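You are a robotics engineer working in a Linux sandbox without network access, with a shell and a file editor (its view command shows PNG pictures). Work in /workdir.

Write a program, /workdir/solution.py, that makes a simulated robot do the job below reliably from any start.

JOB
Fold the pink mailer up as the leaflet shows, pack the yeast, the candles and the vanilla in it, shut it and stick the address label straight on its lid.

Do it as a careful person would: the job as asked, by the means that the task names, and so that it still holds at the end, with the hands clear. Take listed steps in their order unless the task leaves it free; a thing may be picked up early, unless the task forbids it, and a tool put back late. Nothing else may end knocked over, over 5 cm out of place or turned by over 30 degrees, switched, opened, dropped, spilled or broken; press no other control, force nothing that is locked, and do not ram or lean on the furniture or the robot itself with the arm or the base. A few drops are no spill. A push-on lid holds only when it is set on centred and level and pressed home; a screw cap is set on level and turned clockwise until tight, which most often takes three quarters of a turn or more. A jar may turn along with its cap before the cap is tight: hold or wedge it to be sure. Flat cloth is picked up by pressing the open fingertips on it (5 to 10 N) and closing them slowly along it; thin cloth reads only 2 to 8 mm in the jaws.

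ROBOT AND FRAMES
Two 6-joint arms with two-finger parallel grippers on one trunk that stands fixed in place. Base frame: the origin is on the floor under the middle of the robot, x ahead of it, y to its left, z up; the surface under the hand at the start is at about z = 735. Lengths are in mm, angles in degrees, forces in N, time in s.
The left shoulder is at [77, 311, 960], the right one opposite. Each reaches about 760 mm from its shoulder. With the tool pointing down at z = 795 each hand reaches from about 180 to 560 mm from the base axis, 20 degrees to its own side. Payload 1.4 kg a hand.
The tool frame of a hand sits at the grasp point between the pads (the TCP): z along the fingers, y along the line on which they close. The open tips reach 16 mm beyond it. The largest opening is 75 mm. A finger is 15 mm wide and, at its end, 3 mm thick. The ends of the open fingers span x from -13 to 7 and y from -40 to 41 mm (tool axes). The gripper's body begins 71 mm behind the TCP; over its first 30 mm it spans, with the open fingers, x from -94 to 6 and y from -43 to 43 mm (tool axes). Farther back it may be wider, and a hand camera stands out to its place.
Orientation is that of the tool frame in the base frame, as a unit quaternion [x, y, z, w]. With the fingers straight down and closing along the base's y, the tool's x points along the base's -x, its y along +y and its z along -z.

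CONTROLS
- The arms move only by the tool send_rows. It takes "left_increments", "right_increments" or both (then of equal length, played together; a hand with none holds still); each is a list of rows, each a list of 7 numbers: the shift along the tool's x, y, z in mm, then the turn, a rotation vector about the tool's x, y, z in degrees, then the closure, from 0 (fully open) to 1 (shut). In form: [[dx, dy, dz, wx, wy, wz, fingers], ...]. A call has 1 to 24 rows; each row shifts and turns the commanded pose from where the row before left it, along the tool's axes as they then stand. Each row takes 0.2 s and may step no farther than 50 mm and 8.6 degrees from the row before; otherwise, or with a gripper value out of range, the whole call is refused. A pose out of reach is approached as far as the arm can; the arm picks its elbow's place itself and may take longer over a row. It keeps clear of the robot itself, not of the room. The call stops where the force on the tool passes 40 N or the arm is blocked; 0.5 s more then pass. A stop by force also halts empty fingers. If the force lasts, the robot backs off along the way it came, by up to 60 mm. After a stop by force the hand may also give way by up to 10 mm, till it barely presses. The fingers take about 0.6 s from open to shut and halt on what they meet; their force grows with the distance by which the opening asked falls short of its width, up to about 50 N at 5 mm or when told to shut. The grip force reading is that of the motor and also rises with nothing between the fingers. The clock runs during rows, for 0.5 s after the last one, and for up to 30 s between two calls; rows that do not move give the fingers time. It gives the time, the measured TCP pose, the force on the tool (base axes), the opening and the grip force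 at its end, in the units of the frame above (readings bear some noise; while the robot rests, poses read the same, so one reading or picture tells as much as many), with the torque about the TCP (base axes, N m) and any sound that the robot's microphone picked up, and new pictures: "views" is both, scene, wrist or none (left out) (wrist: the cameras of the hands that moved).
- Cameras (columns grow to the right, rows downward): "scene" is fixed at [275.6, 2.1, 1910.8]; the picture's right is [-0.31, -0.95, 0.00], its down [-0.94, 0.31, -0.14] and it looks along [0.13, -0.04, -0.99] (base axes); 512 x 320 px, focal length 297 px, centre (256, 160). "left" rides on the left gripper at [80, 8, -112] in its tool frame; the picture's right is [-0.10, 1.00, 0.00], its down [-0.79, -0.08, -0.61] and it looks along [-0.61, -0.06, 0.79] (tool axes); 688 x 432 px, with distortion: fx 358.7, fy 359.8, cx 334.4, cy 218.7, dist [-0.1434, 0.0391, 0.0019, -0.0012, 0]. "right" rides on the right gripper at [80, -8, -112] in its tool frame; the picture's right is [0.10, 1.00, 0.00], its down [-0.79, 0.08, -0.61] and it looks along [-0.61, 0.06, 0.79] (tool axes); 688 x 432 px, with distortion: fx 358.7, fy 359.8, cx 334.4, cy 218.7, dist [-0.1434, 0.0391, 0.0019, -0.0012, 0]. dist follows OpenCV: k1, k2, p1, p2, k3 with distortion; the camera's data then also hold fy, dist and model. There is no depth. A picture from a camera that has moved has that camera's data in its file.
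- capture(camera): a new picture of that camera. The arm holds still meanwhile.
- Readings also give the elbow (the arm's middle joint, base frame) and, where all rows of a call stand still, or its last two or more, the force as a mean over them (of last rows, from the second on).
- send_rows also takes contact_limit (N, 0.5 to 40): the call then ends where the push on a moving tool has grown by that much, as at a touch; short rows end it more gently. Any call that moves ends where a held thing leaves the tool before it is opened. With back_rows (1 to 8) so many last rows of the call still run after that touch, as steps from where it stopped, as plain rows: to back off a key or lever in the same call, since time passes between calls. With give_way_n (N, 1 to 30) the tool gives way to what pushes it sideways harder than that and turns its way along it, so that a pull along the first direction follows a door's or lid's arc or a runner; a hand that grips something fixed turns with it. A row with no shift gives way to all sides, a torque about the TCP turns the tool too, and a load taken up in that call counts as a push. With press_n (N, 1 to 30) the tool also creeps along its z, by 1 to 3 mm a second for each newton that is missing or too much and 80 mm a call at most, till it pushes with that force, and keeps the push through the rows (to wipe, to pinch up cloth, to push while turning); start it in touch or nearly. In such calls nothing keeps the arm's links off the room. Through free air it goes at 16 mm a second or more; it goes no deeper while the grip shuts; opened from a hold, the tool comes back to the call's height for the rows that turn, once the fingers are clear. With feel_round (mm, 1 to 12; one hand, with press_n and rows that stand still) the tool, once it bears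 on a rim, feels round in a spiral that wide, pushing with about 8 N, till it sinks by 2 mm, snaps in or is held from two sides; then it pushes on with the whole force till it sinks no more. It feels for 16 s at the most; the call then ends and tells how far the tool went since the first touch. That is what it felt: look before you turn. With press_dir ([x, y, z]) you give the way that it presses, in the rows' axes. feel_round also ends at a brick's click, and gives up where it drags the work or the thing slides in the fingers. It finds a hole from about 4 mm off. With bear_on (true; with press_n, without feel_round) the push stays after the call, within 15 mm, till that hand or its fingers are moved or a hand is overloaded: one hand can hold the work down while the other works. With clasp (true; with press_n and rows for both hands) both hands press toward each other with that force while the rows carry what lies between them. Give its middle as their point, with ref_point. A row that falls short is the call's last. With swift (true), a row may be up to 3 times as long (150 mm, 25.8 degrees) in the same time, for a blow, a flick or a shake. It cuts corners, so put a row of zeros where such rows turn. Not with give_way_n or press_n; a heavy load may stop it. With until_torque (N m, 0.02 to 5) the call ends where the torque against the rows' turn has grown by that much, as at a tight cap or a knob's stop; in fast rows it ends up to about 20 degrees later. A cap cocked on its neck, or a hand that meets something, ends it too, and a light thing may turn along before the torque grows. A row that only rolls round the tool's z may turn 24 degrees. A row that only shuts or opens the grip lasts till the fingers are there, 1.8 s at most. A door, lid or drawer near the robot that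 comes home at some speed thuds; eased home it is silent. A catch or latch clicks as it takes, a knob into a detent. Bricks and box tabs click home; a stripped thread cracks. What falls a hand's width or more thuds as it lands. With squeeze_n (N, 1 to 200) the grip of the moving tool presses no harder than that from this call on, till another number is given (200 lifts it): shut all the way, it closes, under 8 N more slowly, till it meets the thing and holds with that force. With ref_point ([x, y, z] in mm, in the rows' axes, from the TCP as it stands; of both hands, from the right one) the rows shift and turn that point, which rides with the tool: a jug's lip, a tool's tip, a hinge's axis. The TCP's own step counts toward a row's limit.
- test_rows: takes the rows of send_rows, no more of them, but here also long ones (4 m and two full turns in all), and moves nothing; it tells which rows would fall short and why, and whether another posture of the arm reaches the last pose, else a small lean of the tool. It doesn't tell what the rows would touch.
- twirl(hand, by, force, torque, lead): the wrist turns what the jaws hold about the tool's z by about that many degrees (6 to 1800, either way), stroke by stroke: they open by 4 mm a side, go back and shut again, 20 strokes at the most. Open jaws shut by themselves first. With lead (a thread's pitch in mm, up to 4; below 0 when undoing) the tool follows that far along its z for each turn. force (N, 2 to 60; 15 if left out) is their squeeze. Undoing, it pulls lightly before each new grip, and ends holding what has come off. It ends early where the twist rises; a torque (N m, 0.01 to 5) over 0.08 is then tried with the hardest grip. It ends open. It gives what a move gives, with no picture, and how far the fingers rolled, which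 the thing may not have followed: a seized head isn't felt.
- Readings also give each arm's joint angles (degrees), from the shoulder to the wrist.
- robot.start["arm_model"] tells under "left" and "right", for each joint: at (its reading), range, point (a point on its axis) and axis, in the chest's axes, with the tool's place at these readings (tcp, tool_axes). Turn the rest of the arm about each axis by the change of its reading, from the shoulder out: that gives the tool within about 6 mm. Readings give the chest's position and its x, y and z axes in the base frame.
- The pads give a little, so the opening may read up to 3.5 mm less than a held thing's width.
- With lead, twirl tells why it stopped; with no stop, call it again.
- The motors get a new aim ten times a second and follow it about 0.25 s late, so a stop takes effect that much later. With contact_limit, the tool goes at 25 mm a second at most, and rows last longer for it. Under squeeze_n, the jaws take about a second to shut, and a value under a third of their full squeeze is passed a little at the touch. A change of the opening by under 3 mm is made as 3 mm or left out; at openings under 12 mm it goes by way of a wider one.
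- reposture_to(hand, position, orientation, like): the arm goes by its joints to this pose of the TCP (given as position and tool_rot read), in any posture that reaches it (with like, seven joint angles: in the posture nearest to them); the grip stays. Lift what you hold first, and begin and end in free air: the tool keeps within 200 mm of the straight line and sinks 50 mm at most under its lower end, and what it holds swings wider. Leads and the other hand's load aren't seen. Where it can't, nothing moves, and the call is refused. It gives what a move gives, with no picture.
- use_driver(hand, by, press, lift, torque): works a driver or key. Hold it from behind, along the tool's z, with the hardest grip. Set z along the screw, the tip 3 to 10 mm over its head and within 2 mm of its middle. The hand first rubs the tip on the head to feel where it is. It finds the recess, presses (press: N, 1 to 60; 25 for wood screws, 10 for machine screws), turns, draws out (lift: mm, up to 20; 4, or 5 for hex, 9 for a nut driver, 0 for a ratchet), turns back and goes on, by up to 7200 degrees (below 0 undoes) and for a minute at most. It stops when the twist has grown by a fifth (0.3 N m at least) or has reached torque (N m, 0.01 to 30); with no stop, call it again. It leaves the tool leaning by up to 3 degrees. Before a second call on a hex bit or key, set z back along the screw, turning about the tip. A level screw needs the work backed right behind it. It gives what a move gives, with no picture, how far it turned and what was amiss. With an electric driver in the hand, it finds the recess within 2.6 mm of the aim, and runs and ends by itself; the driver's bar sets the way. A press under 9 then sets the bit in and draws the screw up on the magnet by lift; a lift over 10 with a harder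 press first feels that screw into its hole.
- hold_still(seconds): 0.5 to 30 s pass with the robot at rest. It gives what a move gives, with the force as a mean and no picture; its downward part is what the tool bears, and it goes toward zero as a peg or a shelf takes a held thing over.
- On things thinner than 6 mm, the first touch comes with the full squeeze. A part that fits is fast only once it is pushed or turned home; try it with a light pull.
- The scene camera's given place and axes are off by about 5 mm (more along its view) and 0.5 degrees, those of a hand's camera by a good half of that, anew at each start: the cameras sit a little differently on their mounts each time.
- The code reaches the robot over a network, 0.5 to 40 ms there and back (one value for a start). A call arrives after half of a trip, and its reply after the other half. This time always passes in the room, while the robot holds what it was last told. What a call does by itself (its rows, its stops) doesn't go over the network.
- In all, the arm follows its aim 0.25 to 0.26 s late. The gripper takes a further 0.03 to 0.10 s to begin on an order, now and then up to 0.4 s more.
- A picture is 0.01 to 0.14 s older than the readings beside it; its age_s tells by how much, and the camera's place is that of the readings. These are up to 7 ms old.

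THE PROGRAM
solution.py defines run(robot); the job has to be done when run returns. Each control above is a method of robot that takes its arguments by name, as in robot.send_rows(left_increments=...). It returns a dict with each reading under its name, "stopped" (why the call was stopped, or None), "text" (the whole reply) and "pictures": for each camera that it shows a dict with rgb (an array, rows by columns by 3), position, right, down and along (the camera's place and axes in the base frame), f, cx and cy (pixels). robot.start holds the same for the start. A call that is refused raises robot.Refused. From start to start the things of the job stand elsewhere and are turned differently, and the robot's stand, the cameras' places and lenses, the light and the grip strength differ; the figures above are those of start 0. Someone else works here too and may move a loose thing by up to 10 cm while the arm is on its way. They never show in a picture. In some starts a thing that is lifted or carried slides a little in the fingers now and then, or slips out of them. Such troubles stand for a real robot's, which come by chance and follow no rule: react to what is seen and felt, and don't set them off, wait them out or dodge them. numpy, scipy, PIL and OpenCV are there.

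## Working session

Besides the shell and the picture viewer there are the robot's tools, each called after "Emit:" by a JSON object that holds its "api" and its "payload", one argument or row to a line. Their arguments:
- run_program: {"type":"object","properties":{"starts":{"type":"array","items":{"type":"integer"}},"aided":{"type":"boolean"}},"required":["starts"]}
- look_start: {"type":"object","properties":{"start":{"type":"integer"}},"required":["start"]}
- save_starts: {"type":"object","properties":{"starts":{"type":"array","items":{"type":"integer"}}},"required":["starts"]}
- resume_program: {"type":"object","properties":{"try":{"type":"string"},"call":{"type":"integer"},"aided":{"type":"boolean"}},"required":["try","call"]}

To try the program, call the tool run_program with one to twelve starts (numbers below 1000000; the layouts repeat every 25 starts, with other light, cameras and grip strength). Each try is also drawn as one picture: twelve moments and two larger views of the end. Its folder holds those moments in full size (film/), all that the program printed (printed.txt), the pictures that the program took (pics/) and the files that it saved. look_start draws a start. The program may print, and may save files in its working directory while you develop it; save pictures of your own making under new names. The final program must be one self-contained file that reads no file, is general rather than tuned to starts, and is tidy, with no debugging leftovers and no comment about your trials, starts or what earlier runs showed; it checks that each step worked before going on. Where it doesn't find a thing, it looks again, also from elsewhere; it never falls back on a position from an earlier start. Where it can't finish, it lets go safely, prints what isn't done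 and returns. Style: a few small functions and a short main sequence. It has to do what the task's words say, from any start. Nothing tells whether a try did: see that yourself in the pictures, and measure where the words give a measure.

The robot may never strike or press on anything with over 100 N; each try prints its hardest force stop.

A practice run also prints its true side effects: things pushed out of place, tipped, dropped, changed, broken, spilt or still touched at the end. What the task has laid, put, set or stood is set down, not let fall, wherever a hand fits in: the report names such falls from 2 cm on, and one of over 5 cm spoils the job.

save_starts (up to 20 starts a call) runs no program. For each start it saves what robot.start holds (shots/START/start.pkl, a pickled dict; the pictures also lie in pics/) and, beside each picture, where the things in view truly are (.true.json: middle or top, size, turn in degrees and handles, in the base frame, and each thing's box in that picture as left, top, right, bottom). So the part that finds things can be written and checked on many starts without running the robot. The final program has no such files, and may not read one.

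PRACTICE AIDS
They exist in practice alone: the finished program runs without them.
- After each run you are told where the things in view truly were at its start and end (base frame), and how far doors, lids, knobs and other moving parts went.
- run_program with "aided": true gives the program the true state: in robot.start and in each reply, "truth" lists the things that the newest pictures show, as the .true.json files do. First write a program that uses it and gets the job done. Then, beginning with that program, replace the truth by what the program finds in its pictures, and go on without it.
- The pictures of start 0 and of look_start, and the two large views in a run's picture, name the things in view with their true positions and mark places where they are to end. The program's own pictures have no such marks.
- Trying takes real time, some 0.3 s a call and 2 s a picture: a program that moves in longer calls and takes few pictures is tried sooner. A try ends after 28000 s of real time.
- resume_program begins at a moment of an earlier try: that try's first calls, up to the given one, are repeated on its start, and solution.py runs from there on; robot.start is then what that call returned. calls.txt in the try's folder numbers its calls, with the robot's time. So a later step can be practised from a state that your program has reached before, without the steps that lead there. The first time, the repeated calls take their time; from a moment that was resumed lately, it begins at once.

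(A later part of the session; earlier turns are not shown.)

Emit:
{"api": "run_program", "payload": {
  "starts": [247,248,252,253,256,258,260,263,266,268,269,274]
}}

```text
start 247: the program ran to its end; ended at 1537 s after 981 calls; force stops 0; side effects: none; picture: runs/116_start247/film.png
truly, at the start (base frame, mm): pink mailer middle [303.0, -134.0, 736.0], turned -104.0 degrees; yeast middle [331.0, 208.0, 745.0], turned 154.0 degrees; pink mailer inside top [307.0, -135.0, 738.0], turned -104.0 degrees; candles middle [554.0, 47.0, 744.0], turned -40.0 degrees; vanilla middle [438.0, 194.0, 744.0], turned 15.0 degrees; address label middle [448.0, -524.0, 810.0], turned -112.0 degrees; pink mailer right back ear middle [364.0, -276.0, 736.0], turned to 0.0 degrees (shut 90.0, open 0.0); pink mailer back wall middle [396.0, -158.0, 736.0], turned to -0.0 degrees (shut 90.0, open 0.0); pink mailer right lid wing middle [459.0, -291.0, 736.0], turned to 0.0 degrees (shut 90.0, open 0.0); pink mailer right outer wall middle [270.0, -263.0, 736.0], turned to 0.0 degrees (shut 90.0, open 0.0); pink mailer right wall top middle [260.0, -300.0, 736.0], turned to 0.0 degrees (shut 90.0, open 0.0); pink mailer lid middle [487.0, -181.0, 736.0], turned to -0.0 degrees (shut 90.0, open 0.0); pink mailer left front ear middle [242.0, 8.0, 736.0], turned to -0.0 degrees (shut 90.0, open 0.0); pink mailer right inner wall middle [251.0, -336.0, 736.0], turned to 0.0 degrees (shut 90.0, open 0.0); pink mailer left inner wall middle [355.0, 68.0, 736.0], turned to 0.0 degrees (shut 90.0, open 0.0); pink mailer left wall top middle [345.0, 31.0, 736.0], turned to 0.0 degrees (shut 90.0, open 0.0)
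truly, at the end (base frame, mm): pink mailer middle [467.0, -43.0, 736.0], turned -69.0 degrees; address label middle [474.0, -67.0, 805.0], turned -71.0 degrees; label feeder middle [486.0, -539.0, 772.0], turned -112.0 degrees
truly, parts that move: pink mailer right back ear turns from 90 (shut) to 0 (open) degrees: 0 at the start, -1.3 to 152.8 on the way, 89.6 at the end; pink mailer back wall turns from 90 (shut) to 0 (open) degrees: -0 at the start, -0 to 111.2 on the way, 91.1 at the end; pink mailer right lid wing turns from 90 (shut) to 0 (open) degrees: 0 at the start, 0 to 159.2 on the way, 89.2 at the end; pink mailer right outer wall turns from 90 (shut) to 0 (open) degrees: 0 at the start, -0.9 to 90.5 on the way, 89.6 at the end; pink mailer right wall top turns from 90 (shut) to 0 (open) degrees: 0 at the start, 0 to 92.2 on the way, 91.4 at the end; pink mailer lid turns from 90 (shut) to 0 (open) degrees: -0 at the start, -31.3 to 91.5 on the way, 91.1 at the end; pink mailer left front ear turns from 90 (shut) to 0 (open) degrees: -0 at the start, -18.1 to 155.2 on the way, 89.5 at the end; pink mailer right inner wall turns from 90 (shut) to 0 (open) degrees: 0 at the start, 0 to 136.1 on the way, 88 at the end
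The mailer is folded, packed, shut and labelled.

start 248: the program ran to its end; ended at 1528 s after 996 calls; force stops 1, the hardest at 40 N; side effects: none; picture: runs/116_start248/film.png
truly, at the start (base frame, mm): pink mailer middle [410.0, -183.0, 736.0], turned -104.0 degrees; yeast middle [331.0, 130.0, 745.0], turned 25.0 degrees; pink mailer inside top [414.0, -184.0, 738.0], turned -104.0 degrees; candles middle [594.0, 62.0, 744.0], turned -138.0 degrees; vanilla middle [476.0, 150.0, 744.0], turned -73.0 degrees; address label middle [566.0, -504.0, 810.0], turned -70.0 degrees; pink mailer front wall middle [317.0, -160.0, 736.0], turned to 0.0 degrees (shut 90.0, open 0.0); pink mailer right front ear middle [288.0, -279.0, 736.0], turned to -0.0 degrees (shut 90.0, open 0.0); pink mailer right outer wall middle [378.0, -312.0, 736.0], turned to 0.0 degrees (shut 90.0, open 0.0); pink mailer right wall top middle [369.0, -349.0, 736.0], turned to 0.0 degrees (shut 90.0, open 0.0); pink mailer back wall middle [503.0, -207.0, 736.0], turned to -0.0 degrees (shut 90.0, open 0.0); pink mailer right back ear middle [472.0, -325.0, 736.0], turned to 0.0 degrees (shut 90.0, open 0.0); pink mailer right inner wall middle [360.0, -385.0, 736.0], turned to 0.0 degrees (shut 90.0, open 0.0); pink mailer left front ear middle [348.0, -41.0, 736.0], turned to -0.0 degrees (shut 90.0, open 0.0); pink mailer left outer wall middle [442.0, -54.0, 736.0], turned to 0.0 degrees (shut 90.0, open 0.0); pink mailer left back ear middle [532.0, -87.0, 736.0], turned to 0.0 degrees (shut 90.0, open 0.0)
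truly, at the end (base frame, mm): pink mailer middle [465.0, -24.0, 736.0], turned -64.0 degrees; address label middle [478.0, -44.0, 805.0], turned -64.0 degrees
truly, parts that move: pink mailer front wall turns from 90 (shut) to 0 (open) degrees: 0 at the start, 0 to 147.5 on the way, 89.3 at the end; pink mailer right front ear turns from 90 (shut) to 0 (open) degrees: -0 at the start, -29.7 to 155.3 on the way, 89.5 at the end; pink mailer right outer wall turns from 90 (shut) to 0 (open) degrees: 0 at the start, -1.3 to 90.5 on the way, 89.6 at the end; pink mailer right wall top turns from 90 (shut) to 0 (open) degrees: 0 at the start, 0 to 92.9 on the way, 91.9 at the end; pink mailer back wall turns from 90 (shut) to 0 (open) degrees: -0 at the start, -0 to 110.6 on the way, 91.1 at the end; pink mailer right back ear turns from 90 (shut) to 0 (open) degrees: 0 at the start, -1.3 to 154.8 on the way, 89.6 at the end; pink mailer right inner wall turns from 90 (shut) to 0 (open) degrees: 0 at the start, 0 to 135.9 on the way, 87.5 at the end; pink mailer left front ear turns from 90 (shut) to 0 (open) degrees: -0 at the start, -29.7 to 154.4 on the way, 89.5 at the end
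A move failed (stopped in row 7 (right hand): the force on the tool passed its limit at 40 N (the readings are from after the stop); the commanded pose is now the measured one); going on.
The mailer is folded, packed, shut and labelled.

start 252: the program ran to its end; ended at 1517 s after 972 calls; force stops 0; side effects: none; picture: runs/116_start252/film.png
truly, at the start (base frame, mm): pink mailer middle [309.0, -169.0, 736.0], turned -77.0 degrees; yeast middle [358.0, 117.0, 745.0], turned 114.0 degrees; pink mailer inside top [313.0, -168.0, 738.0], turned -77.0 degrees; candles middle [503.0, 75.0, 744.0], turned 116.0 degrees; vanilla middle [468.0, 225.0, 744.0], turned -129.0 degrees; address label middle [524.0, -518.0, 810.0], turned -114.0 degrees; pink mailer back wall middle [403.0, -147.0, 736.0], turned to -0.0 degrees (shut 90.0, open 0.0); pink mailer right outer wall middle [339.0, -298.0, 736.0], turned to 0.0 degrees (shut 90.0, open 0.0); pink mailer right back ear middle [429.0, -267.0, 736.0], turned to 0.0 degrees (shut 90.0, open 0.0); pink mailer front wall middle [216.0, -190.0, 736.0], turned to 0.0 degrees (shut 90.0, open 0.0); pink mailer right wall top middle [348.0, -335.0, 736.0], turned to 0.0 degrees (shut 90.0, open 0.0); pink mailer right front ear middle [245.0, -310.0, 736.0], turned to -0.0 degrees (shut 90.0, open 0.0); pink mailer right inner wall middle [356.0, -372.0, 736.0], turned to 0.0 degrees (shut 90.0, open 0.0); pink mailer lid middle [495.0, -126.0, 736.0], turned to -0.0 degrees (shut 90.0, open 0.0); pink mailer left outer wall middle [279.0, -39.0, 736.0], turned to 0.0 degrees (shut 90.0, open 0.0); pink mailer left back ear middle [374.0, -28.0, 736.0], turned to 0.0 degrees (shut 90.0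, open 0.0)
truly, at the end (base frame, mm): pink mailer middle [448.0, -32.0, 736.0], turned -68.0 degrees; address label middle [460.0, -54.0, 805.0], turned -68.0 degrees; label feeder middle [560.0, -535.0, 772.0], turned -114.0 degrees
truly, parts that move: pink mailer back wall turns from 90 (shut) to 0 (open) degrees: -0 at the start, -0 to 111 on the way, 91.1 at the end; pink mailer right outer wall turns from 90 (shut) to 0 (open) degrees: 0 at the start, -2.1 to 90.5 on the way, 89.6 at the end; pink mailer right back ear turns from 90 (shut) to 0 (open) degrees: 0 at the start, -1.4 to 152.4 on the way, 89.6 at the end; pink mailer front wall turns from 90 (shut) to 0 (open) degrees: 0 at the start, 0 to 145.7 on the way, 89.3 at the end; pink mailer right wall top turns from 90 (shut) to 0 (open) degrees: 0 at the start, -0.1 to 92.4 on the way, 91.3 at the end; pink mailer right front ear turns from 90 (shut) to 0 (open) degrees: -0 at the start, -25.5 to 154.6 on the way, 89.5 at the end; pink mailer right inner wall turns from 90 (shut) to 0 (open) degrees: 0 at the start, 0 to 137.4 on the way, 88.1 at the end; pink mailer lid turns from 90 (shut) to 0 (open) degrees: -0 at the start, -31.6 to 91.5 on the way, 91.1 at the end
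The mailer is folded, packed, shut and labelled.

start 253: the program ran to its end; ended at 1551 s after 1023 calls; force stops 0; side effects: none; picture: runs/116_start253/film.png
truly, at the start (base frame, mm): pink mailer middle [382.0, 5.0, 736.0], turned -113.0 degrees; yeast middle [298.0, 354.0, 745.0], turned 163.0 degrees; pink mailer inside top [386.0, 4.0, 738.0], turned -113.0 degrees; candles middle [481.0, 305.0, 744.0], turned -7.0 degrees; vanilla middle [388.0, 366.0, 744.0], turned 167.0 degrees; address label middle [472.0, -430.0, 810.0], turned -69.0 degrees; label feeder middle [509.0, -416.0, 772.0], turned -69.0 degrees; pink mailer left front ear middle [344.0, 155.0, 736.0], turned to -0.0 degrees (shut 90.0, open 0.0); pink mailer left wall top middle [450.0, 162.0, 736.0], turned to 0.0 degrees (shut 90.0, open 0.0); pink mailer left inner wall middle [465.0, 196.0, 736.0], turned to 0.0 degrees (shut 90.0, open 0.0); pink mailer left outer wall middle [435.0, 127.0, 736.0], turned to 0.0 degrees (shut 90.0, open 0.0); pink mailer front wall middle [294.0, 43.0, 736.0], turned to 0.0 degrees (shut 90.0, open 0.0); pink mailer left back ear middle [518.0, 80.0, 736.0], turned to 0.0 degrees (shut 90.0, open 0.0); pink mailer right inner wall middle [299.0, -186.0, 737.0], turned to 0.0 degrees (shut 90.0, open 0.0); pink mailer back wall middle [470.0, -33.0, 736.0], turned to 0.0 degrees (shut 90.0, open 0.0); pink mailer right wall top middle [314.0, -152.0, 737.0], turned to 0.0 degrees (shut 90.0, open 0.0)
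truly, at the end (base frame, mm): pink mailer middle [473.0, 13.0, 736.0], turned -65.0 degrees; address label middle [481.0, -8.0, 805.0], turned -65.0 degrees; label feeder middle [509.0, -416.0, 772.0], turned -69.0 degrees
truly, parts that move: pink mailer left front ear turns from 90 (shut) to 0 (open) degrees: -0 at the start, -23.1 to 155.2 on the way, 89.5 at the end; pink mailer left wall top turns from 90 (shut) to 0 (open) degrees: 0 at the start, -0.1 to 91.9 on the way, 89.3 at the end; pink mailer left inner wall turns from 90 (shut) to 0 (open) degrees: 0 at the start, 0 to 137.2 on the way, 90.1 at the end; pink mailer left outer wall turns from 90 (shut) to 0 (open) degrees: 0 at the start, -0.1 to 90.5 on the way, 89.6 at the end; pink mailer front wall turns from 90 (shut) to 0 (open) degrees: 0 at the start, 0 to 144.8 on the way, 89.3 at the end; pink mailer left back ear turns from 90 (shut) to 0 (open) degrees: 0 at the start, -1.4 to 154 on the way, 89.6 at the end; pink mailer right inner wall turns from 90 (shut) to 0 (open) degrees: 0 at the start, 0 to 136.9 on the way, 87.7 at the end; pink mailer back wall turns from 90 (shut) to 0 (open) degrees: 0 at the start, 0 to 110.9 on the way, 91.1 at the end
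A move failed (the back wall slipped out of the fingers); going on.
A move failed (the left hand came down on something); going on.
The mailer is folded, packed, shut and labelled.

start 256: the program ran to its end; ended at 1541 s after 989 calls; force stops 0; side effects: none; picture: runs/116_start256/film.png
truly, at the start (base frame, mm): pink mailer middle [383.0, -192.0, 736.0], turned -83.0 degrees; yeast middle [295.0, 108.0, 745.0], turned 147.0 degrees; pink mailer inside top [387.0, -192.0, 738.0], turned -83.0 degrees; candles middle [421.0, 176.0, 744.0], turned -90.0 degrees; vanilla middle [507.0, 62.0, 744.0], turned -38.0 degrees; address label middle [539.0, -505.0, 810.0], turned -95.0 degrees; pink mailer right front ear middle [305.0, -326.0, 736.0], turned to -0.0 degrees (shut 90.0, open 0.0); pink mailer right outer wall middle [400.0, -324.0, 736.0], turned to 0.0 degrees (shut 90.0, open 0.0); pink mailer left inner wall middle [357.0, 14.0, 736.0], turned to 0.0 degrees (shut 90.0, open 0.0); pink mailer right wall top middle [405.0, -362.0, 736.0], turned to 0.0 degrees (shut 90.0, open 0.0); pink mailer front wall middle [288.0, -204.0, 736.0], turned to 0.0 degrees (shut 90.0, open 0.0); pink mailer left wall top middle [362.0, -23.0, 736.0], turned to 0.0 degrees (shut 90.0, open 0.0); pink mailer left front ear middle [274.0, -83.0, 736.0], turned to -0.0 degrees (shut 90.0, open 0.0); pink mailer right inner wall middle [409.0, -399.0, 736.0], turned to 0.0 degrees (shut 90.0, open 0.0); pink mailer left outer wall middle [366.0, -60.0, 736.0], turned to 0.0 degrees (shut 90.0, open 0.0); pink mailer right back ear middle [492.0, -302.0, 736.0], turned to 0.0 degrees (shut 90.0, open 0.0)
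truly, at the end (base frame, mm): pink mailer middle [462.0, -29.0, 736.0], turned -67.0 degrees; address label middle [474.0, -49.0, 805.0], turned -68.0 degrees; label feeder middle [579.0, -508.0, 772.0], turned -95.0 degrees
truly, parts that move: pink mailer right front ear turns from 90 (shut) to 0 (open) degrees: -0 at the start, -30.6 to 154.9 on the way, 89.5 at the end; pink mailer right outer wall turns from 90 (shut) to 0 (open) degrees: 0 at the start, -0.8 to 90.5 on the way, 89.6 at the end; pink mailer left inner wall turns from 90 (shut) to 0 (open) degrees: 0 at the start, 0 to 137.7 on the way, 90.1 at the end; pink mailer right wall top turns from 90 (shut) to 0 (open) degrees: 0 at the start, -0.1 to 93.4 on the way, 92.4 at the end; pink mailer front wall turns from 90 (shut) to 0 (open) degrees: 0 at the start, 0 to 147.7 on the way, 89.3 at the end; pink mailer left wall top turns from 90 (shut) to 0 (open) degrees: 0 at the start, 0 to 92.1 on the way, 89.3 at the end; pink mailer left front ear turns from 90 (shut) to 0 (open) degrees: -0 at the start, -30.6 to 154.5 on the way, 89.5 at the end; pink mailer right inner wall turns from 90 (shut) to 0 (open) degrees: 0 at the start, 0 to 137.8 on the way, 87 at the end
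The mailer is folded, packed, shut and labelled.

start 258: the program ran to its end; ended at 1521 s after 989 calls; force stops 1, the hardest at 42 N; side effects: none; picture: runs/116_start258/film.png
truly, at the start (base frame, mm): pink mailer middle [411.0, -176.0, 736.0], turned -78.0 degrees; yeast middle [304.0, 128.0, 745.0], turned -82.0 degrees; pink mailer inside top [415.0, -175.0, 738.0], turned -78.0 degrees; candles middle [416.0, 163.0, 744.0], turned 112.0 degrees; vanilla middle [461.0, 253.0, 744.0], turned -14.0 degrees; address label middle [552.0, -428.0, 810.0], turned -102.0 degrees; pink mailer front wall middle [317.0, -196.0, 736.0], turned to 0.0 degrees (shut 90.0, open 0.0); pink mailer left inner wall middle [367.0, 28.0, 736.0], turned to 0.0 degrees (shut 90.0, open 0.0); pink mailer right front ear middle [344.0, -315.0, 736.0], turned to -0.0 degrees (shut 90.0, open 0.0); pink mailer right outer wall middle [438.0, -306.0, 736.0], turned to 0.0 degrees (shut 90.0, open 0.0); pink mailer left wall top middle [375.0, -8.0, 736.0], turned to 0.0 degrees (shut 90.0, open 0.0); pink mailer back wall middle [505.0, -155.0, 736.0], turned to -0.0 degrees (shut 90.0, open 0.0); pink mailer right wall top middle [446.0, -343.0, 736.0], turned to 0.0 degrees (shut 90.0, open 0.0); pink mailer left outer wall middle [383.0, -46.0, 736.0], turned to 0.0 degrees (shut 90.0, open 0.0); pink mailer right back ear middle [529.0, -276.0, 736.0], turned to 0.0 degrees (shut 90.0, open 0.0); pink mailer left front ear middle [292.0, -76.0, 736.0], turned to -0.0 degrees (shut 90.0, open 0.0)
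truly, at the end (base frame, mm): pink mailer middle [462.0, -14.0, 736.0], turned -70.0 degrees; address label middle [473.0, -37.0, 805.0], turned -70.0 degrees; label feeder middle [592.0, -436.0, 772.0], turned -102.0 degrees
truly, parts that move: pink mailer front wall turns from 90 (shut) to 0 (open) degrees: 0 at the start, 0 to 147.1 on the way, 89.3 at the end; pink mailer left inner wall turns from 90 (shut) to 0 (open) degrees: 0 at the start, 0 to 137.6 on the way, 89.3 at the end; pink mailer right front ear turns from 90 (shut) to 0 (open) degrees: -0 at the start, -28.1 to 154.6 on the way, 89.5 at the end; pink mailer right outer wall turns from 90 (shut) to 0 (open) degrees: 0 at the start, -1.1 to 90.5 on the way, 89.6 at the end; pink mailer left wall top turns from 90 (shut) to 0 (open) degrees: 0 at the start, 0 to 92.6 on the way, 90.1 at the end; pink mailer back wall turns from 90 (shut) to 0 (open) degrees: -0 at the start, -0 to 111.5 on the way, 91.1 at the end; pink mailer right wall top turns from 90 (shut) to 0 (open) degrees: 0 at the start, 0 to 92.5 on the way, 91.1 at the end; pink mailer left outer wall turns from 90 (shut) to 0 (open) degrees: 0 at the start, 0 to 90.5 on the way, 89.6 at the end
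A move failed (stopped in row 2 (right hand): the force on the tool passed its limit at 42 N (the readings are from after the stop); the commanded pose is now the measured one); going on.
The mailer is folded, packed, shut and labelled.

start 260: the program ran to its end; ended at 1607 s after 1028 calls; force stops 0; side effects: none; picture: runs/116_start260/film.png
truly, at the start (base frame, mm): pink mailer middle [457.0, -227.0, 736.0], turned 28.0 degrees; yeast middle [320.0, 173.0, 745.0], turned -141.0 degrees; pink mailer inside top [455.0, -223.0, 738.0], turned 28.0 degrees; candles middle [419.0, 194.0, 744.0], turned 1.0 degrees; vanilla middle [576.0, 197.0, 744.0], turned 154.0 degrees; address label middle [385.0, -492.0, 810.0], turned -118.0 degrees; pink mailer tuck flap middle [324.0, 21.0, 736.0], turned to 0.0 degrees (shut 90.0, open 0.0); label feeder middle [421.0, -511.0, 772.0], turned -118.0 degrees; pink mailer lid middle [367.0, -59.0, 736.0], turned to -0.0 degrees (shut 90.0, open 0.0); pink mailer right lid wing middle [466.0, -5.0, 736.0], turned to 0.0 degrees (shut 90.0, open 0.0); pink mailer left lid wing middle [268.0, -112.0, 736.0], turned to 0.0 degrees (shut 90.0, open 0.0); pink mailer left front ear middle [394.0, -368.0, 736.0], turned to -0.0 degrees (shut 90.0, open 0.0); pink mailer back wall middle [412.0, -142.0, 736.0], turned to -0.0 degrees (shut 90.0, open 0.0); pink mailer left inner wall middle [274.0, -325.0, 736.0], turned to 0.0 degrees (shut 90.0, open 0.0); pink mailer right back ear middle [520.0, -85.0, 736.0], turned to 0.0 degrees (shut 90.0, open 0.0); pink mailer left wall top middle [307.0, -308.0, 736.0], turned to 0.0 degrees (shut 90.0, open 0.0)
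truly, at the end (base frame, mm): pink mailer middle [451.0, -37.0, 736.0], turned -68.0 degrees; address label middle [461.0, -60.0, 805.0], turned -69.0 degrees; label feeder middle [421.0, -511.0, 772.0], turned -118.0 degrees
truly, parts that move: pink mailer tuck flap turns from 90 (shut) to 0 (open) degrees: 0 at the start, 0 to 122.3 on the way, 88.5 at the end; pink mailer lid turns from 90 (shut) to 0 (open) degrees: -0 at the start, -32.4 to 91.5 on the way, 91.1 at the end; pink mailer right lid wing turns from 90 (shut) to 0 (open) degrees: 0 at the start, 0 to 157.2 on the way, 89.4 at the end; pink mailer left lid wing turns from 90 (shut) to 0 (open) degrees: 0 at the start, 0 to 158.9 on the way, 90.6 at the end; pink mailer left front ear turns from 90 (shut) to 0 (open) degrees: -0 at the start, -27 to 154.2 on the way, 89.5 at the end; pink mailer back wall turns from 90 (shut) to 0 (open) degrees: -0 at the start, -0 to 112.1 on the way, 91.1 at the end; pink mailer left inner wall turns from 90 (shut) to 0 (open) degrees: 0 at the start, 0 to 138.2 on the way, 89.1 at the end; pink mailer right back ear turns from 90 (shut) to 0 (open) degrees: 0 at the start, -1.4 to 154.7 on the way, 89.6 at the end
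The mailer is folded, packed, shut and labelled.

start 263: the program ran to its end; ended at 1583 s after 1005 calls; force stops 0; side effects: none; picture: runs/116_start263/film.png
truly, at the start (base frame, mm): pink mailer middle [372.0, -216.0, 736.0], turned -63.0 degrees; yeast middle [324.0, 123.0, 745.0], turned 178.0 degrees; pink mailer inside top [376.0, -214.0, 738.0], turned -63.0 degrees; candles middle [503.0, 85.0, 744.0], turned 140.0 degrees; vanilla middle [411.0, 217.0, 744.0], turned 141.0 degrees; address label middle [526.0, -568.0, 810.0], turned -94.0 degrees; pink mailer left inner wall middle [277.0, -30.0, 736.0], turned to 0.0 degrees (shut 90.0, open 0.0); pink mailer left wall top middle [294.0, -63.0, 736.0], turned to 0.0 degrees (shut 90.0, open 0.0); pink mailer front wall middle [287.0, -259.0, 736.0], turned to 0.0 degrees (shut 90.0, open 0.0); pink mailer right front ear middle [344.0, -368.0, 736.0], turned to -0.0 degrees (shut 90.0, open 0.0); pink mailer left outer wall middle [312.0, -97.0, 736.0], turned to 0.0 degrees (shut 90.0, open 0.0); pink mailer right outer wall middle [433.0, -334.0, 736.0], turned to 0.0 degrees (shut 90.0, open 0.0); pink mailer left back ear middle [401.0, -63.0, 736.0], turned to 0.0 degrees (shut 90.0, open 0.0); pink mailer right wall top middle [450.0, -368.0, 736.0], turned to 0.0 degrees (shut 90.0, open 0.0); pink mailer left front ear middle [232.0, -150.0, 736.0], turned to -0.0 degrees (shut 90.0, open 0.0); pink mailer back wall middle [458.0, -172.0, 736.0], turned to -0.0 degrees (shut 90.0, open 0.0)
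truly, at the end (base frame, mm): address label middle [477.0, -49.0, 805.0], turned -70.0 degrees; label feeder middle [566.0, -570.0, 772.0], turned -94.0 degrees
truly, parts that move: pink mailer left inner wall turns from 90 (shut) to 0 (open) degrees: 0 at the start, 0 to 136.2 on the way, 89.7 at the end; pink mailer left wall top turns from 90 (shut) to 0 (open) degrees: 0 at the start, -0.1 to 92.1 on the way, 89.7 at the end; pink mailer front wall turns from 90 (shut) to 0 (open) degrees: 0 at the start, 0 to 141 on the way, 89.3 at the end; pink mailer right front ear turns from 90 (shut) to 0 (open) degrees: -0 at the start, -12.5 to 155.6 on the way, 89.5 at the end; pink mailer left outer wall turns from 90 (shut) to 0 (open) degrees: 0 at the start, 0 to 90.4 on the way, 89.6 at the end; pink mailer right outer wall turns from 90 (shut) to 0 (open) degrees: 0 at the start, -1.2 to 90.5 on the way, 89.6 at the end; pink mailer left back ear turns from 90 (shut) to 0 (open) degrees: 0 at the start, -1.9 to 155.1 on the way, 89.6 at the end; pink mailer right wall top turns from 90 (shut) to 0 (open) degrees: 0 at the start, -0.3 to 92.7 on the way, 91.7 at the end
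A move failed (the back wall slipped out of the fingers); going on.
The mailer is folded, packed, shut and labelled.

start 266: the program ran to its end; ended at 1536 s after 1005 calls; force stops 0; side effects: none; picture: runs/116_start266/film.png
truly, at the start (base frame, mm): pink mailer middle [423.0, -97.0, 736.0], turned -66.0 degrees; yeast middle [325.0, 271.0, 745.0], turned 148.0 degrees; pink mailer inside top [426.0, -95.0, 738.0], turned -66.0 degrees; candles middle [470.0, 403.0, 744.0], turned -42.0 degrees; vanilla middle [480.0, 281.0, 744.0], turned -64.0 degrees; address label middle [447.0, -411.0, 810.0], turned -126.0 degrees; label feeder middle [480.0, -435.0, 772.0], turned -126.0 degrees; pink mailer left inner wall middle [337.0, 93.0, 736.0], turned to 0.0 degrees (shut 90.0, open 0.0); pink mailer left wall top middle [353.0, 59.0, 736.0], turned to 0.0 degrees (shut 90.0, open 0.0); pink mailer left outer wall middle [368.0, 25.0, 736.0], turned to 0.0 degrees (shut 90.0, open 0.0); pink mailer left front ear middle [286.0, -23.0, 736.0], turned to -0.0 degrees (shut 90.0, open 0.0); pink mailer left back ear middle [459.0, 54.0, 736.0], turned to 0.0 degrees (shut 90.0, open 0.0); pink mailer right front ear middle [386.0, -247.0, 736.0], turned to -0.0 degrees (shut 90.0, open 0.0); pink mailer left lid wing middle [551.0, 85.0, 736.0], turned to 0.0 degrees (shut 90.0, open 0.0); pink mailer right inner wall middle [508.0, -286.0, 736.0], turned to 0.0 degrees (shut 90.0, open 0.0); pink mailer right wall top middle [492.0, -252.0, 736.0], turned to 0.0 degrees (shut 90.0, open 0.0)
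truly, at the end (base frame, mm): pink mailer middle [465.0, 12.0, 736.0], turned -63.0 degrees; address label middle [474.0, -7.0, 805.0], turned -64.0 degrees; label feeder middle [480.0, -435.0, 772.0], turned -126.0 degrees
truly, parts that move: pink mailer left inner wall turns from 90 (shut) to 0 (open) degrees: 0 at the start, 0 to 137.2 on the way, 89.2 at the end; pink mailer left wall top turns from 90 (shut) to 0 (open) degrees: 0 at the start, -0.3 to 92.7 on the way, 90.2 at the end; pink mailer left outer wall turns from 90 (shut) to 0 (open) degrees: 0 at the start, -0.6 to 90.5 on the way, 89.6 at the end; pink mailer left front ear turns from 90 (shut) to 0 (open) degrees: -0 at the start, -26.8 to 154.6 on the way, 89.5 at the end; pink mailer left back ear turns from 90 (shut) to 0 (open) degrees: 0 at the start, -1.3 to 153.9 on the way, 89.6 at the end; pink mailer right front ear turns from 90 (shut) to 0 (open) degrees: -0 at the start, -26.8 to 153.6 on the way, 89.5 at the end; pink mailer left lid wing turns from 90 (shut) to 0 (open) degrees: 0 at the start, 0 to 159.4 on the way, 89.2 at the end; pink mailer right inner wall turns from 90 (shut) to 0 (open) degrees: 0 at the start, 0 to 138.4 on the way, 87 at the end
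A move failed (the back wall slipped out of the fingers); going on.
A move failed (the back wall slipped out of the fingers); going on.
The mailer is folded, packed, shut and labelled.

start 268: the program ran to its end; ended at 113 s after 91 calls; force stops 0; side effects: none; picture: runs/116_start268/film.png
truly, at the start (base frame, mm): pink mailer middle [317.0, -53.0, 736.0], turned -97.0 degrees; yeast middle [418.0, 411.0, 745.0], turned -24.0 degrees; pink mailer inside top [321.0, -54.0, 738.0], turned -97.0 degrees; candles middle [462.0, 224.0, 744.0], turned 106.0 degrees; vanilla middle [319.0, 394.0, 744.0], turned -59.0 degrees; address label middle [466.0, -380.0, 810.0], turned -80.0 degrees; pink mailer front wall middle [222.0, -42.0, 736.0], turned to 0.0 degrees (shut 90.0, open 0.0); pink mailer back wall middle [412.0, -64.0, 736.0], turned to -0.0 degrees (shut 90.0, open 0.0); pink mailer left front ear middle [237.0, 80.0, 736.0], turned to -0.0 degrees (shut 90.0, open 0.0); pink mailer right front ear middle [209.0, -164.0, 736.0], turned to -0.0 degrees (shut 90.0, open 0.0); pink mailer left outer wall middle [332.0, 79.0, 736.0], turned to 0.0 degrees (shut 90.0, open 0.0); pink mailer right outer wall middle [301.0, -185.0, 736.0], turned to 0.0 degrees (shut 90.0, open 0.0); pink mailer left inner wall middle [341.0, 154.0, 736.0], turned to 0.0 degrees (shut 90.0, open 0.0); pink mailer left wall top middle [337.0, 117.0, 736.0], turned to 0.0 degrees (shut 90.0, open 0.0); pink mailer right wall top middle [297.0, -223.0, 736.0], turned to 0.0 degrees (shut 90.0, open 0.0); pink mailer left back ear middle [425.0, 58.0, 736.0], turned to 0.0 degrees (shut 90.0, open 0.0)
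truly, at the end (base frame, mm): pink mailer middle [317.0, -53.0, 736.0], turned -97.0 degrees; yeast middle [418.0, 411.0, 745.0], turned -24.0 degrees; pink mailer inside top [321.0, -54.0, 738.0], turned -97.0 degrees; candles middle [462.0, 224.0, 744.0], turned 106.0 degrees; vanilla middle [319.0, 394.0, 744.0], turned -59.0 degrees; address label middle [466.0, -380.0, 810.0], turned -80.0 degrees; pink mailer right inner wall middle [293.0, -260.0, 736.0], turned to 0.0 degrees (shut 90.0, open 0.0); pink mailer right wall top middle [297.0, -223.0, 736.0], turned to 0.0 degrees (shut 90.0, open 0.0); pink mailer right outer wall middle [301.0, -185.0, 736.0], turned to 0.0 degrees (shut 90.0, open 0.0); label feeder middle [506.0, -373.0, 772.0], turned -80.0 degrees; pink mailer right front ear middle [209.0, -164.0, 736.0], turned to -0.0 degrees (shut 90.0, open 0.0); pink mailer right back ear middle [397.0, -186.0, 736.0], turned to 0.0 degrees (shut 90.0, open 0.0)
truly, parts that move: pink mailer front wall turns from 90 (shut) to 0 (open) degrees: 0 at the start, 0 to 0 on the way, 0 at the end; pink mailer back wall turns from 90 (shut) to 0 (open) degrees: -0 at the start, -0 to -0 on the way, -0 at the end; pink mailer left front ear turns from 90 (shut) to 0 (open) degrees: -0 at the start, -0 to -0 on the way, -0 at the end; pink mailer right front ear turns from 90 (shut) to 0 (open) degrees: -0 at the start, -0 to -0 on the way, -0 at the end; pink mailer left outer wall turns from 90 (shut) to 0 (open) degrees: 0 at the start, 0 to 0 on the way, 0 at the end; pink mailer right outer wall turns from 90 (shut) to 0 (open) degrees: 0 at the start, 0 to 0 on the way, 0 at the end; pink mailer left inner wall turns from 90 (shut) to 0 (open) degrees: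 0 at the start, 0 to 0 on the way, 0 at the end; pink mailer left wall top turns from 90 (shut) to 0 (open) degrees: 0 at the start, 0 to 0 on the way, 0 at the end
Stopped: nothing green is to be seen. Not done: find the things, move the cartons aside, lay the blank straight, crease the left wall, crease the right wall, lift the lid, push the blank on, crease the front wall, raise the front wall, raise the back wall, turn in the left back ear, turn in the right back ear, turn in the left front ear, turn in the right front ear, lock the left wall, lock the right wall, pack the cartons, bend the flap, fold the left wing, fold the right wing, shut the lid, turn the box, stick on the label.

start 269: the program ran to its end; ended at 1489 s after 966 calls; force stops 0; side effects: none; picture: runs/116_start269/film.png
truly, at the start (base frame, mm): pink mailer middle [394.0, -218.0, 736.0], turned -94.0 degrees; yeast middle [445.0, 95.0, 745.0], turned 78.0 degrees; pink mailer inside top [398.0, -218.0, 738.0], turned -94.0 degrees; candles middle [570.0, 93.0, 744.0], turned 107.0 degrees; vanilla middle [394.0, 261.0, 744.0], turned -10.0 degrees; address label middle [608.0, -491.0, 810.0], turned -68.0 degrees; pink mailer front wall middle [298.0, -212.0, 736.0], turned to 0.0 degrees (shut 90.0, open 0.0); pink mailer right front ear middle [292.0, -334.0, 736.0], turned to -0.0 degrees (shut 90.0, open 0.0); pink mailer left front ear middle [307.0, -90.0, 736.0], turned to -0.0 degrees (shut 90.0, open 0.0); pink mailer right outer wall middle [385.0, -351.0, 736.0], turned to 0.0 degrees (shut 90.0, open 0.0); pink mailer left outer wall middle [402.0, -85.0, 736.0], turned to 0.0 degrees (shut 90.0, open 0.0); pink mailer back wall middle [490.0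, -224.0, 736.0], turned to -0.0 degrees (shut 90.0, open 0.0); pink mailer right wall top middle [383.0, -389.0, 736.0], turned to 0.0 degrees (shut 90.0, open 0.0); pink mailer left wall top middle [405.0, -48.0, 736.0], turned to 0.0 degrees (shut 90.0, open 0.0); pink mailer right back ear middle [481.0, -346.0, 736.0], turned to 0.0 degrees (shut 90.0, open 0.0); pink mailer left back ear middle [496.0, -102.0, 736.0], turned to 0.0 degrees (shut 90.0, open 0.0)
truly, at the end (base frame, mm): pink mailer middle [463.0, -31.0, 736.0], turned -63.0 degrees; address label middle [474.0, -49.0, 805.0], turned -63.0 degrees
truly, parts that move: pink mailer front wall turns from 90 (shut) to 0 (open) degrees: 0 at the start, 0 to 144.9 on the way, 89.3 at the end; pink mailer right front ear turns from 90 (shut) to 0 (open) degrees: -0 at the start, -23.2 to 155.1 on the way, 89.5 at the end; pink mailer left front ear turns from 90 (shut) to 0 (open) degrees: -0 at the start, -23.2 to 154.4 on the way, 89.5 at the end; pink mailer right outer wall turns from 90 (shut) to 0 (open) degrees: 0 at the start, -1.4 to 90.5 on the way, 89.6 at the end; pink mailer left outer wall turns from 90 (shut) to 0 (open) degrees: 0 at the start, 0 to 90.5 on the way, 89.6 at the end; pink mailer back wall turns from 90 (shut) to 0 (open) degrees: -0 at the start, -0 to 111.6 on the way, 91.1 at the end; pink mailer right wall top turns from 90 (shut) to 0 (open) degrees: 0 at the start, -0.1 to 92.8 on the way, 91.6 at the end; pink mailer left wall top turns from 90 (shut) to 0 (open) degrees: 0 at the start, 0 to 92.8 on the way, 90.5 at the end
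The mailer is folded, packed, shut and labelled.

start 274: the program ran to its end; ended at 1485 s after 950 calls; force stops 0; side effects: none; picture: runs/116_start274/film.png
truly, at the start (base frame, mm): pink mailer middle [341.0, -194.0, 736.0], turned -97.0 degrees; yeast middle [484.0, 104.0, 745.0], turned -133.0 degrees; pink mailer inside top [345.0, -194.0, 738.0], turned -97.0 degrees; candles middle [503.0, 339.0, 744.0], turned 47.0 degrees; vanilla middle [477.0, 223.0, 744.0], turned -43.0 degrees; address label middle [464.0, -554.0, 810.0], turned -53.0 degrees; pink mailer back wall middle [436.0, -205.0, 736.0], turned to -0.0 degrees (shut 90.0, open 0.0); pink mailer right outer wall middle [325.0, -326.0, 736.0], turned to 0.0 degrees (shut 90.0, open 0.0); pink mailer right back ear middle [420.0, -327.0, 736.0], turned to 0.0 degrees (shut 90.0, open 0.0); pink mailer right wall top middle [321.0, -364.0, 736.0], turned to 0.0 degrees (shut 90.0, open 0.0); pink mailer front wall middle [246.0, -183.0, 736.0], turned to 0.0 degrees (shut 90.0, open 0.0); pink mailer right front ear middle [232.0, -304.0, 736.0], turned to -0.0 degrees (shut 90.0, open 0.0); pink mailer lid middle [530.0, -216.0, 736.0], turned to -0.0 degrees (shut 90.0, open 0.0); pink mailer right inner wall middle [316.0, -401.0, 736.0], turned to 0.0 degrees (shut 90.0, open 0.0); pink mailer right lid wing middle [517.0, -328.0, 736.0], turned to 0.0 degrees (shut 90.0, open 0.0); pink mailer left back ear middle [449.0, -83.0, 736.0], turned to 0.0 degrees (shut 90.0, open 0.0)
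truly, at the end (base frame, mm): pink mailer middle [459.0, -34.0, 736.0], turned -66.0 degrees; address label middle [472.0, -56.0, 805.0], turned -67.0 degrees; label feeder middle [496.0, -529.0, 772.0], turned -53.0 degrees
truly, parts that move: pink mailer back wall turns from 90 (shut) to 0 (open) degrees: -0 at the start, -0 to 110.8 on the way, 91.1 at the end; pink mailer right outer wall turns from 90 (shut) to 0 (open) degrees: 0 at the start, -1.1 to 90.5 on the way, 89.6 at the end; pink mailer right back ear turns from 90 (shut) to 0 (open) degrees: 0 at the start, -1.4 to 157.7 on the way, 89.6 at the end; pink mailer right wall top turns from 90 (shut) to 0 (open) degrees: 0 at the start, -0.2 to 92.6 on the way, 91.8 at the end; pink mailer front wall turns from 90 (shut) to 0 (open) degrees: 0 at the start, 0 to 145.3 on the way, 89.3 at the end; pink mailer right front ear turns from 90 (shut) to 0 (open) degrees: -0 at the start, -24.2 to 155 on the way, 89.5 at the end; pink mailer lid turns from 90 (shut) to 0 (open) degrees: -0 at the start, -34.7 to 91.5 on the way, 91.1 at the end; pink mailer right inner wall turns from 90 (shut) to 0 (open) degrees: 0 at the start, 0 to 137.5 on the way, 87.6 at the end
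A move failed (the left hand came down on something); going on.
The mailer is folded, packed, shut and labelled.
```

```bash
cd /workdir; ls runs/116_start268/pics | grep png | tr '\n' ' '; cat src/c2_look.py; sed -n 1,75p src/d2_set.py
```

```text
000_left.png 000_right.png 000_scene.png 004_scene.png 007_scene.png 011_left.png 014_left.png 018_left.png 021_left.png 025_left.png 029_left.png 032_left.png 036_left.png 039_left.png 044_scene.png 048_right.png 051_right.png 055_right.png 058_right.png 062_right.png 066_right.png 069_right.png 073_right.png 076_right.png 080_right.png 085_scene.png 087_scene.png 089_scene.png 091_scene.png 094_left.png 098_left.png 101_left.png 105_left.png 

# ---- Looking, and calibrating the arms ----


SIGHT = unit((-0.37, 0, 0.93))  # a hand camera's line of sight just over the fingertips, in tool axes
FINGERTIPS = np.array([(4, 38.5, 0), (4, -38.5, 0)])  # the corners of the open tips that it sees, from TIP
POSTURES = [(180, -15, 0), (180, -29, 15), (180, -10, 45), (220, -25, 40), (255, 0, 40), (135, -20, 30),
            (90, 0, 35), (105, -10, 45), (90, -20, 20), (90, -40, 0), (90, 0, 5)]


def see(bot, arm=None):
    """A new view from the scene camera, or from this arm's."""
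    name = arm.name if arm else "scene"
    return View(bot.robot.capture(camera=name)["pictures"][name], bot.arms, arm)


def see_from(bot, arm, target, R, distances):
    """A view of target from the first of these distances at which the open hand can take the axes R."""
    arm.use()
    for distance in distances:
        pose = Pose(target - R @ (arm.mount[0] + distance * SIGHT), R)
        if pose.p[2] > target[2] + 60 and arm.reaches(pose):
            bot.travel(arm, pose, grip=0)
            bot.wait(0.5)
            return see(bot, arm)


def fingertip(view, point):
    """The pixel at which a dark fingertip ends, looked for near where this point should show."""
    u, v = np.int32(view.project(point[None])[0])
    window = cv2.resize(view.light[v - 22:v + 26, u - 24:u + 24], None, fx=4, fy=4, interpolation=cv2.INTER_CUBIC)
    dark, bright = np.percentile(window, 3), np.median(window[:40])
    parts = cv2.connectedComponents(np.uint8(window < (dark + bright) / 2))[1]
    if bright < dark + 120 or not parts[-1].any():
        return np.full(2, np.nan)
    rows, columns = np.nonzero(parts == np.bincount(parts[-1][parts[-1] > 0]).argmax())
    top = np.sort(rows)[min(12, len(rows) - 1)]
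    return (vec(columns[rows < top + 12].mean(), top) + 0.5) / 4 - 0.5 + (u - 24, v - 22)


def adjust(arm, views, box):
    """Fit the arm's calibration to its views of the mailer and of its own fingertips; gives how well they then agree."""

    def tips(view, cal):
        p, R, _ = arm.true_pose(view.q, cal, view.sag)
        return p + view.rest + FINGERTIPS @ R.T

    def scene(cal):
        for view in views:
            view.mount(cal)
        return [(view, box.outlines(view, box.state)) for view in views]

    def tips_off(cal):
        return np.nan_to_num(views[0].project(tips(views[0], cal)) - seen).ravel() / 0.7

    seen = np.ma.median(np.ma.masked_invalid([[fingertip(view, tip) for tip in tips(view, arm.cal)] for view in views]), 0).filled(np.nan)
    spread = np.repeat((3, 3, 15, 2.5, 0.3), 3)
    cal, share = fit(scene, "pink", np.zeros(15), spread, (60, 45, 30, 20, 12, 8, 8), 11, tips_off)
    if share > 0.6:
        arm.cal = cal
    return share


def calibrate(bot, box):
    """Learn where each hand truly is by looking at the flat blank with it from several sides."""
    for arm in bot.arms:
        for _ in range(3):
            before, side = box.state.copy(), Place(0, 0, 0, arm.side)
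            target = np.maximum(box.place.world(50 * X), (430, -np.inf, 0))
            views = [see_from(bot, arm, target, side(Z, hand(*posture)).R, (290, 260, 330)) for posture in POSTURES]
            views = [view for view in views if view]
            withdraw(bot, arm)
            look(bot, box)
            if len(views) > 2 and norm(box.state - before) < 2 and adjust(arm, views, box) > 0.6:
                break
        else:
            raise Failed(f"the {arm.name} hand's camera did not show the blank where expected")


def rise(bot, arm, height=170):
    """Take the load off a hand and lift it straight up."""
    p, R, _ = arm.aim
    arm.bias *= 0
    ups = [Pose(p + up * Z, R) for up in np.linspace(6, max(12, TABLE + height - p[2]), 4)]
    bot.go(arm, *ups[:1], *[pose for pose in ups if arm.solve(pose, arm.q_aim)[1] < 1][-1:])
    arm.busy = False


def let_go(bot, arm):
    """Unload a hand that is at work, open it, and draw it back along its fingers and then up."""
    for aside in (0, 12, 25):
        if arm.busy:
            arm.bias *= 0
            with tolerating():
                bot.go(arm, Pose(arm.pose.p + aside * vec(1, 0.5 * arm.side, 0), arm.aim.R))
            if arm.width > 1.5:
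                bot.jaws(arm, min(75, arm.width + 25), squeeze_n=200)
            p, R, _ = arm.aim
            ways = [Pose(p - back * R[:, 2], R) for back in (65, 40, 15)]
            with tolerating():
                bot.go(arm, next(filter(arm.reaches, ways), Pose(p + 5 * Z, R)), step=15)
                arm.use()
                rise(bot, arm)


def withdraw(bot, arm, x=200, y=490):
    """Take a raised hand out of the scene camera's sight of the table."""
    arm.use()
    bot.travel(arm, Pose(vec(x, arm.side * y, TABLE + 240), DOWN), grip=0)


def overview(bot):
    """A view from the scene camera. Where that looks in from the side, the arm on its side swings inward for it."""
    in_the_way = [arm for arm in bot.arms if arm.side * bot.scene_camera[1] > 480]
    for arm in in_the_way:
        withdraw(bot, arm)
        withdraw(bot, arm, 240, 45)
    view = see(bot)
    for arm in in_the_way:
        withdraw(bot, arm)
    return view


def lookout(bot, arm, box):
    """A view of the mailer from this hand's side."""
    side = box.place.toward(arm)
    return see_from(bot, arm, side.world((-10, 65, 25)), side(Z, hand(105, -10, 35)).R, (400, 370, 340, 310))


def locate(box, views, loose):
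    """Fit the mailer to these views: first where it is expected, else wherever it has got to. Gives whether it was found."""
    expected, best = box.state.copy(), (0.5, None)
    for bent in (None, 1, 0.5, 0)[:4 if loose else 2]:
        box.state = expected.copy()
        if bent is not None:
            for name in loose[:1]:
                box[name] *= bent
            search(views[0], box, expected[:2], 130, expected[2] + np.arange(-48, 49, 4))
        for _ in range(2):
            for name in loose:
                box.scan(views, name, expected[3 + FOLDS.index(name)])
            slack = [6 if name in loose else len(views) * (box[name] != 0) for name in FOLDS]
            share = refine(box, views, np.r_[10, 10, 5, slack * (box.state[3:] < 80)])  # upright panels hardly show in the outline
        if share > best[0] + 0.03:
            best = share, box.state
        if share > 0.75:
            break
    box.state = expected if best[1] is None else best[1]
    return best[1] is not None


def look(bot, box, loose=()):
    """Find the mailer anew: with the scene camera and, unless it is flat, from both lookouts. The loose folds may stand at any angle."""
    raised = bool(loose) or box["front"] > 45
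    for with_hands in (raised, not raised):
        views = [lookout(bot, arm, box) if with_hands else withdraw(bot, arm) for arm in bot.arms]
        if locate(box, [overview(bot), *filter(None, views)], loose):
            return
    raise Failed("the mailer is not to be seen as it should be")


# ---- Laying the table out ----


class Table:
    """What lies on the table, and the place at which the mailer is folded."""

    def __init__(self):
        self.box = Mailer()
        self.cartons = {"yeast": Block("yellow", 75, 50, 0, 20), "candles": Block("blue", 85, 42, 0, 18), "vanilla": Block("green", 66, 46, 0, 18)}
        self.label, self.feeder = Block("white", 85, 60, 75, 75), Block(None, 118, 120, 0, 75)
        self.edge, self.station = 0.0, np.zeros(3)

    def gap(self, thing, state):
        """How near a thing in this state would come to the others."""
        others = [other.footprint(other.state) for other in (self.box, self.feeder, *self.cartons.values()) if other is not thing]
        return cdist(thing.footprint(state), np.vstack(others)).min()


def front_edge(view):
    """The x at which the bright table top begins."""
    light, bare = (view.from_above(image, vec(100, -550, TABLE), 4, 240)[0][:, :80] for image in (view.light, view.free * (view.tints["pink"] < 0)))
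    return 108 + 4 * ((light[:, 4:] - light[:, :-4]) * bare[:, 4:] * bare[:, :-4]).sum(0).argmax()


def spot(view, thing, near, reach, headings, spread=(10, 10, 5)):
    """Whether a small thing shows within reach of near; if so its state is set."""
    before = thing.state
    if view and search(view, thing, near, reach, headings) + refine(thing, [view], spread, (5, 5, 3, 3)) > 1.05:
        return True
    thing.state = before
    return False


def find(bot, table, thing):
    """Look for a carton or the label: with the scene camera, then with that of the hand on its side."""
    arm, y, headings = (bot.right, -450, range(-45, 46, 9)) if thing is table.label else (bot.left, 220, range(-90, 90, 10))
    withdraw(bot, arm)
    if spot(overview(bot), thing, vec(table.edge + 290, y), 280, headings):
        return
    for y in (400, 200, 560, 0):
        target = vec(table.edge + 250, arm.side * y, TABLE)
        if spot(see_from(bot, arm, target, hand(180, -15, 0), (400, 360)), thing, target[:2], 230, headings):
            return
    raise Failed(f"nothing {thing.colour} is to be seen")


def survey(bot, table):
    """Find everything, and choose a place for the folding that is clear of the feeder."""
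    for arm in bot.arms:
        withdraw(bot, arm)
    view = overview(bot)
    table.edge = front_edge(view)
    search(view, table.box, vec(420, -50), 330, range(-180, 180, 6))
    look(bot, table.box)
    calibrate(bot, table.box)
    for thing in (*table.cartons.values(), table.label):
        find(bot, table, thing)
    table.feeder.state = np.r_[table.label.place.world(40 * X)[:2], table.label.state[2]]
    x = np.clip(bot.origin[0] + 372, table.edge + 72, table.edge + 160)
    table.station = vec(x, np.clip(table.feeder.footprint(table.feeder.state)[:, 1].max() + 350, *(bot.origin[1] + vec(-42, 25))), 0)


def route(bot, table):
    """States through which the blank gets to its station, keeping clear of other things, the table's back and the trunk."""
    box, start, shares = table.box, table.box.state[:3], np.linspace(0, 1, 13)[:, None]
    short = wrap(table.station[2] - start[2])

    def gaps(state):
        xs = box.footprint(state)[:, 0]
        return table.gap(box, state), table.edge + 495 - xs.max(), xs.min() - 130, xs.mean() - table.edge, state[0] - bot.origin[0] - 315

    def cost(path):
        return (np.maximum(wanted - [*map(gaps, path)], 0) ** 2).sum() + 3 * abs(np.diff(path, axis=0)).sum()
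```

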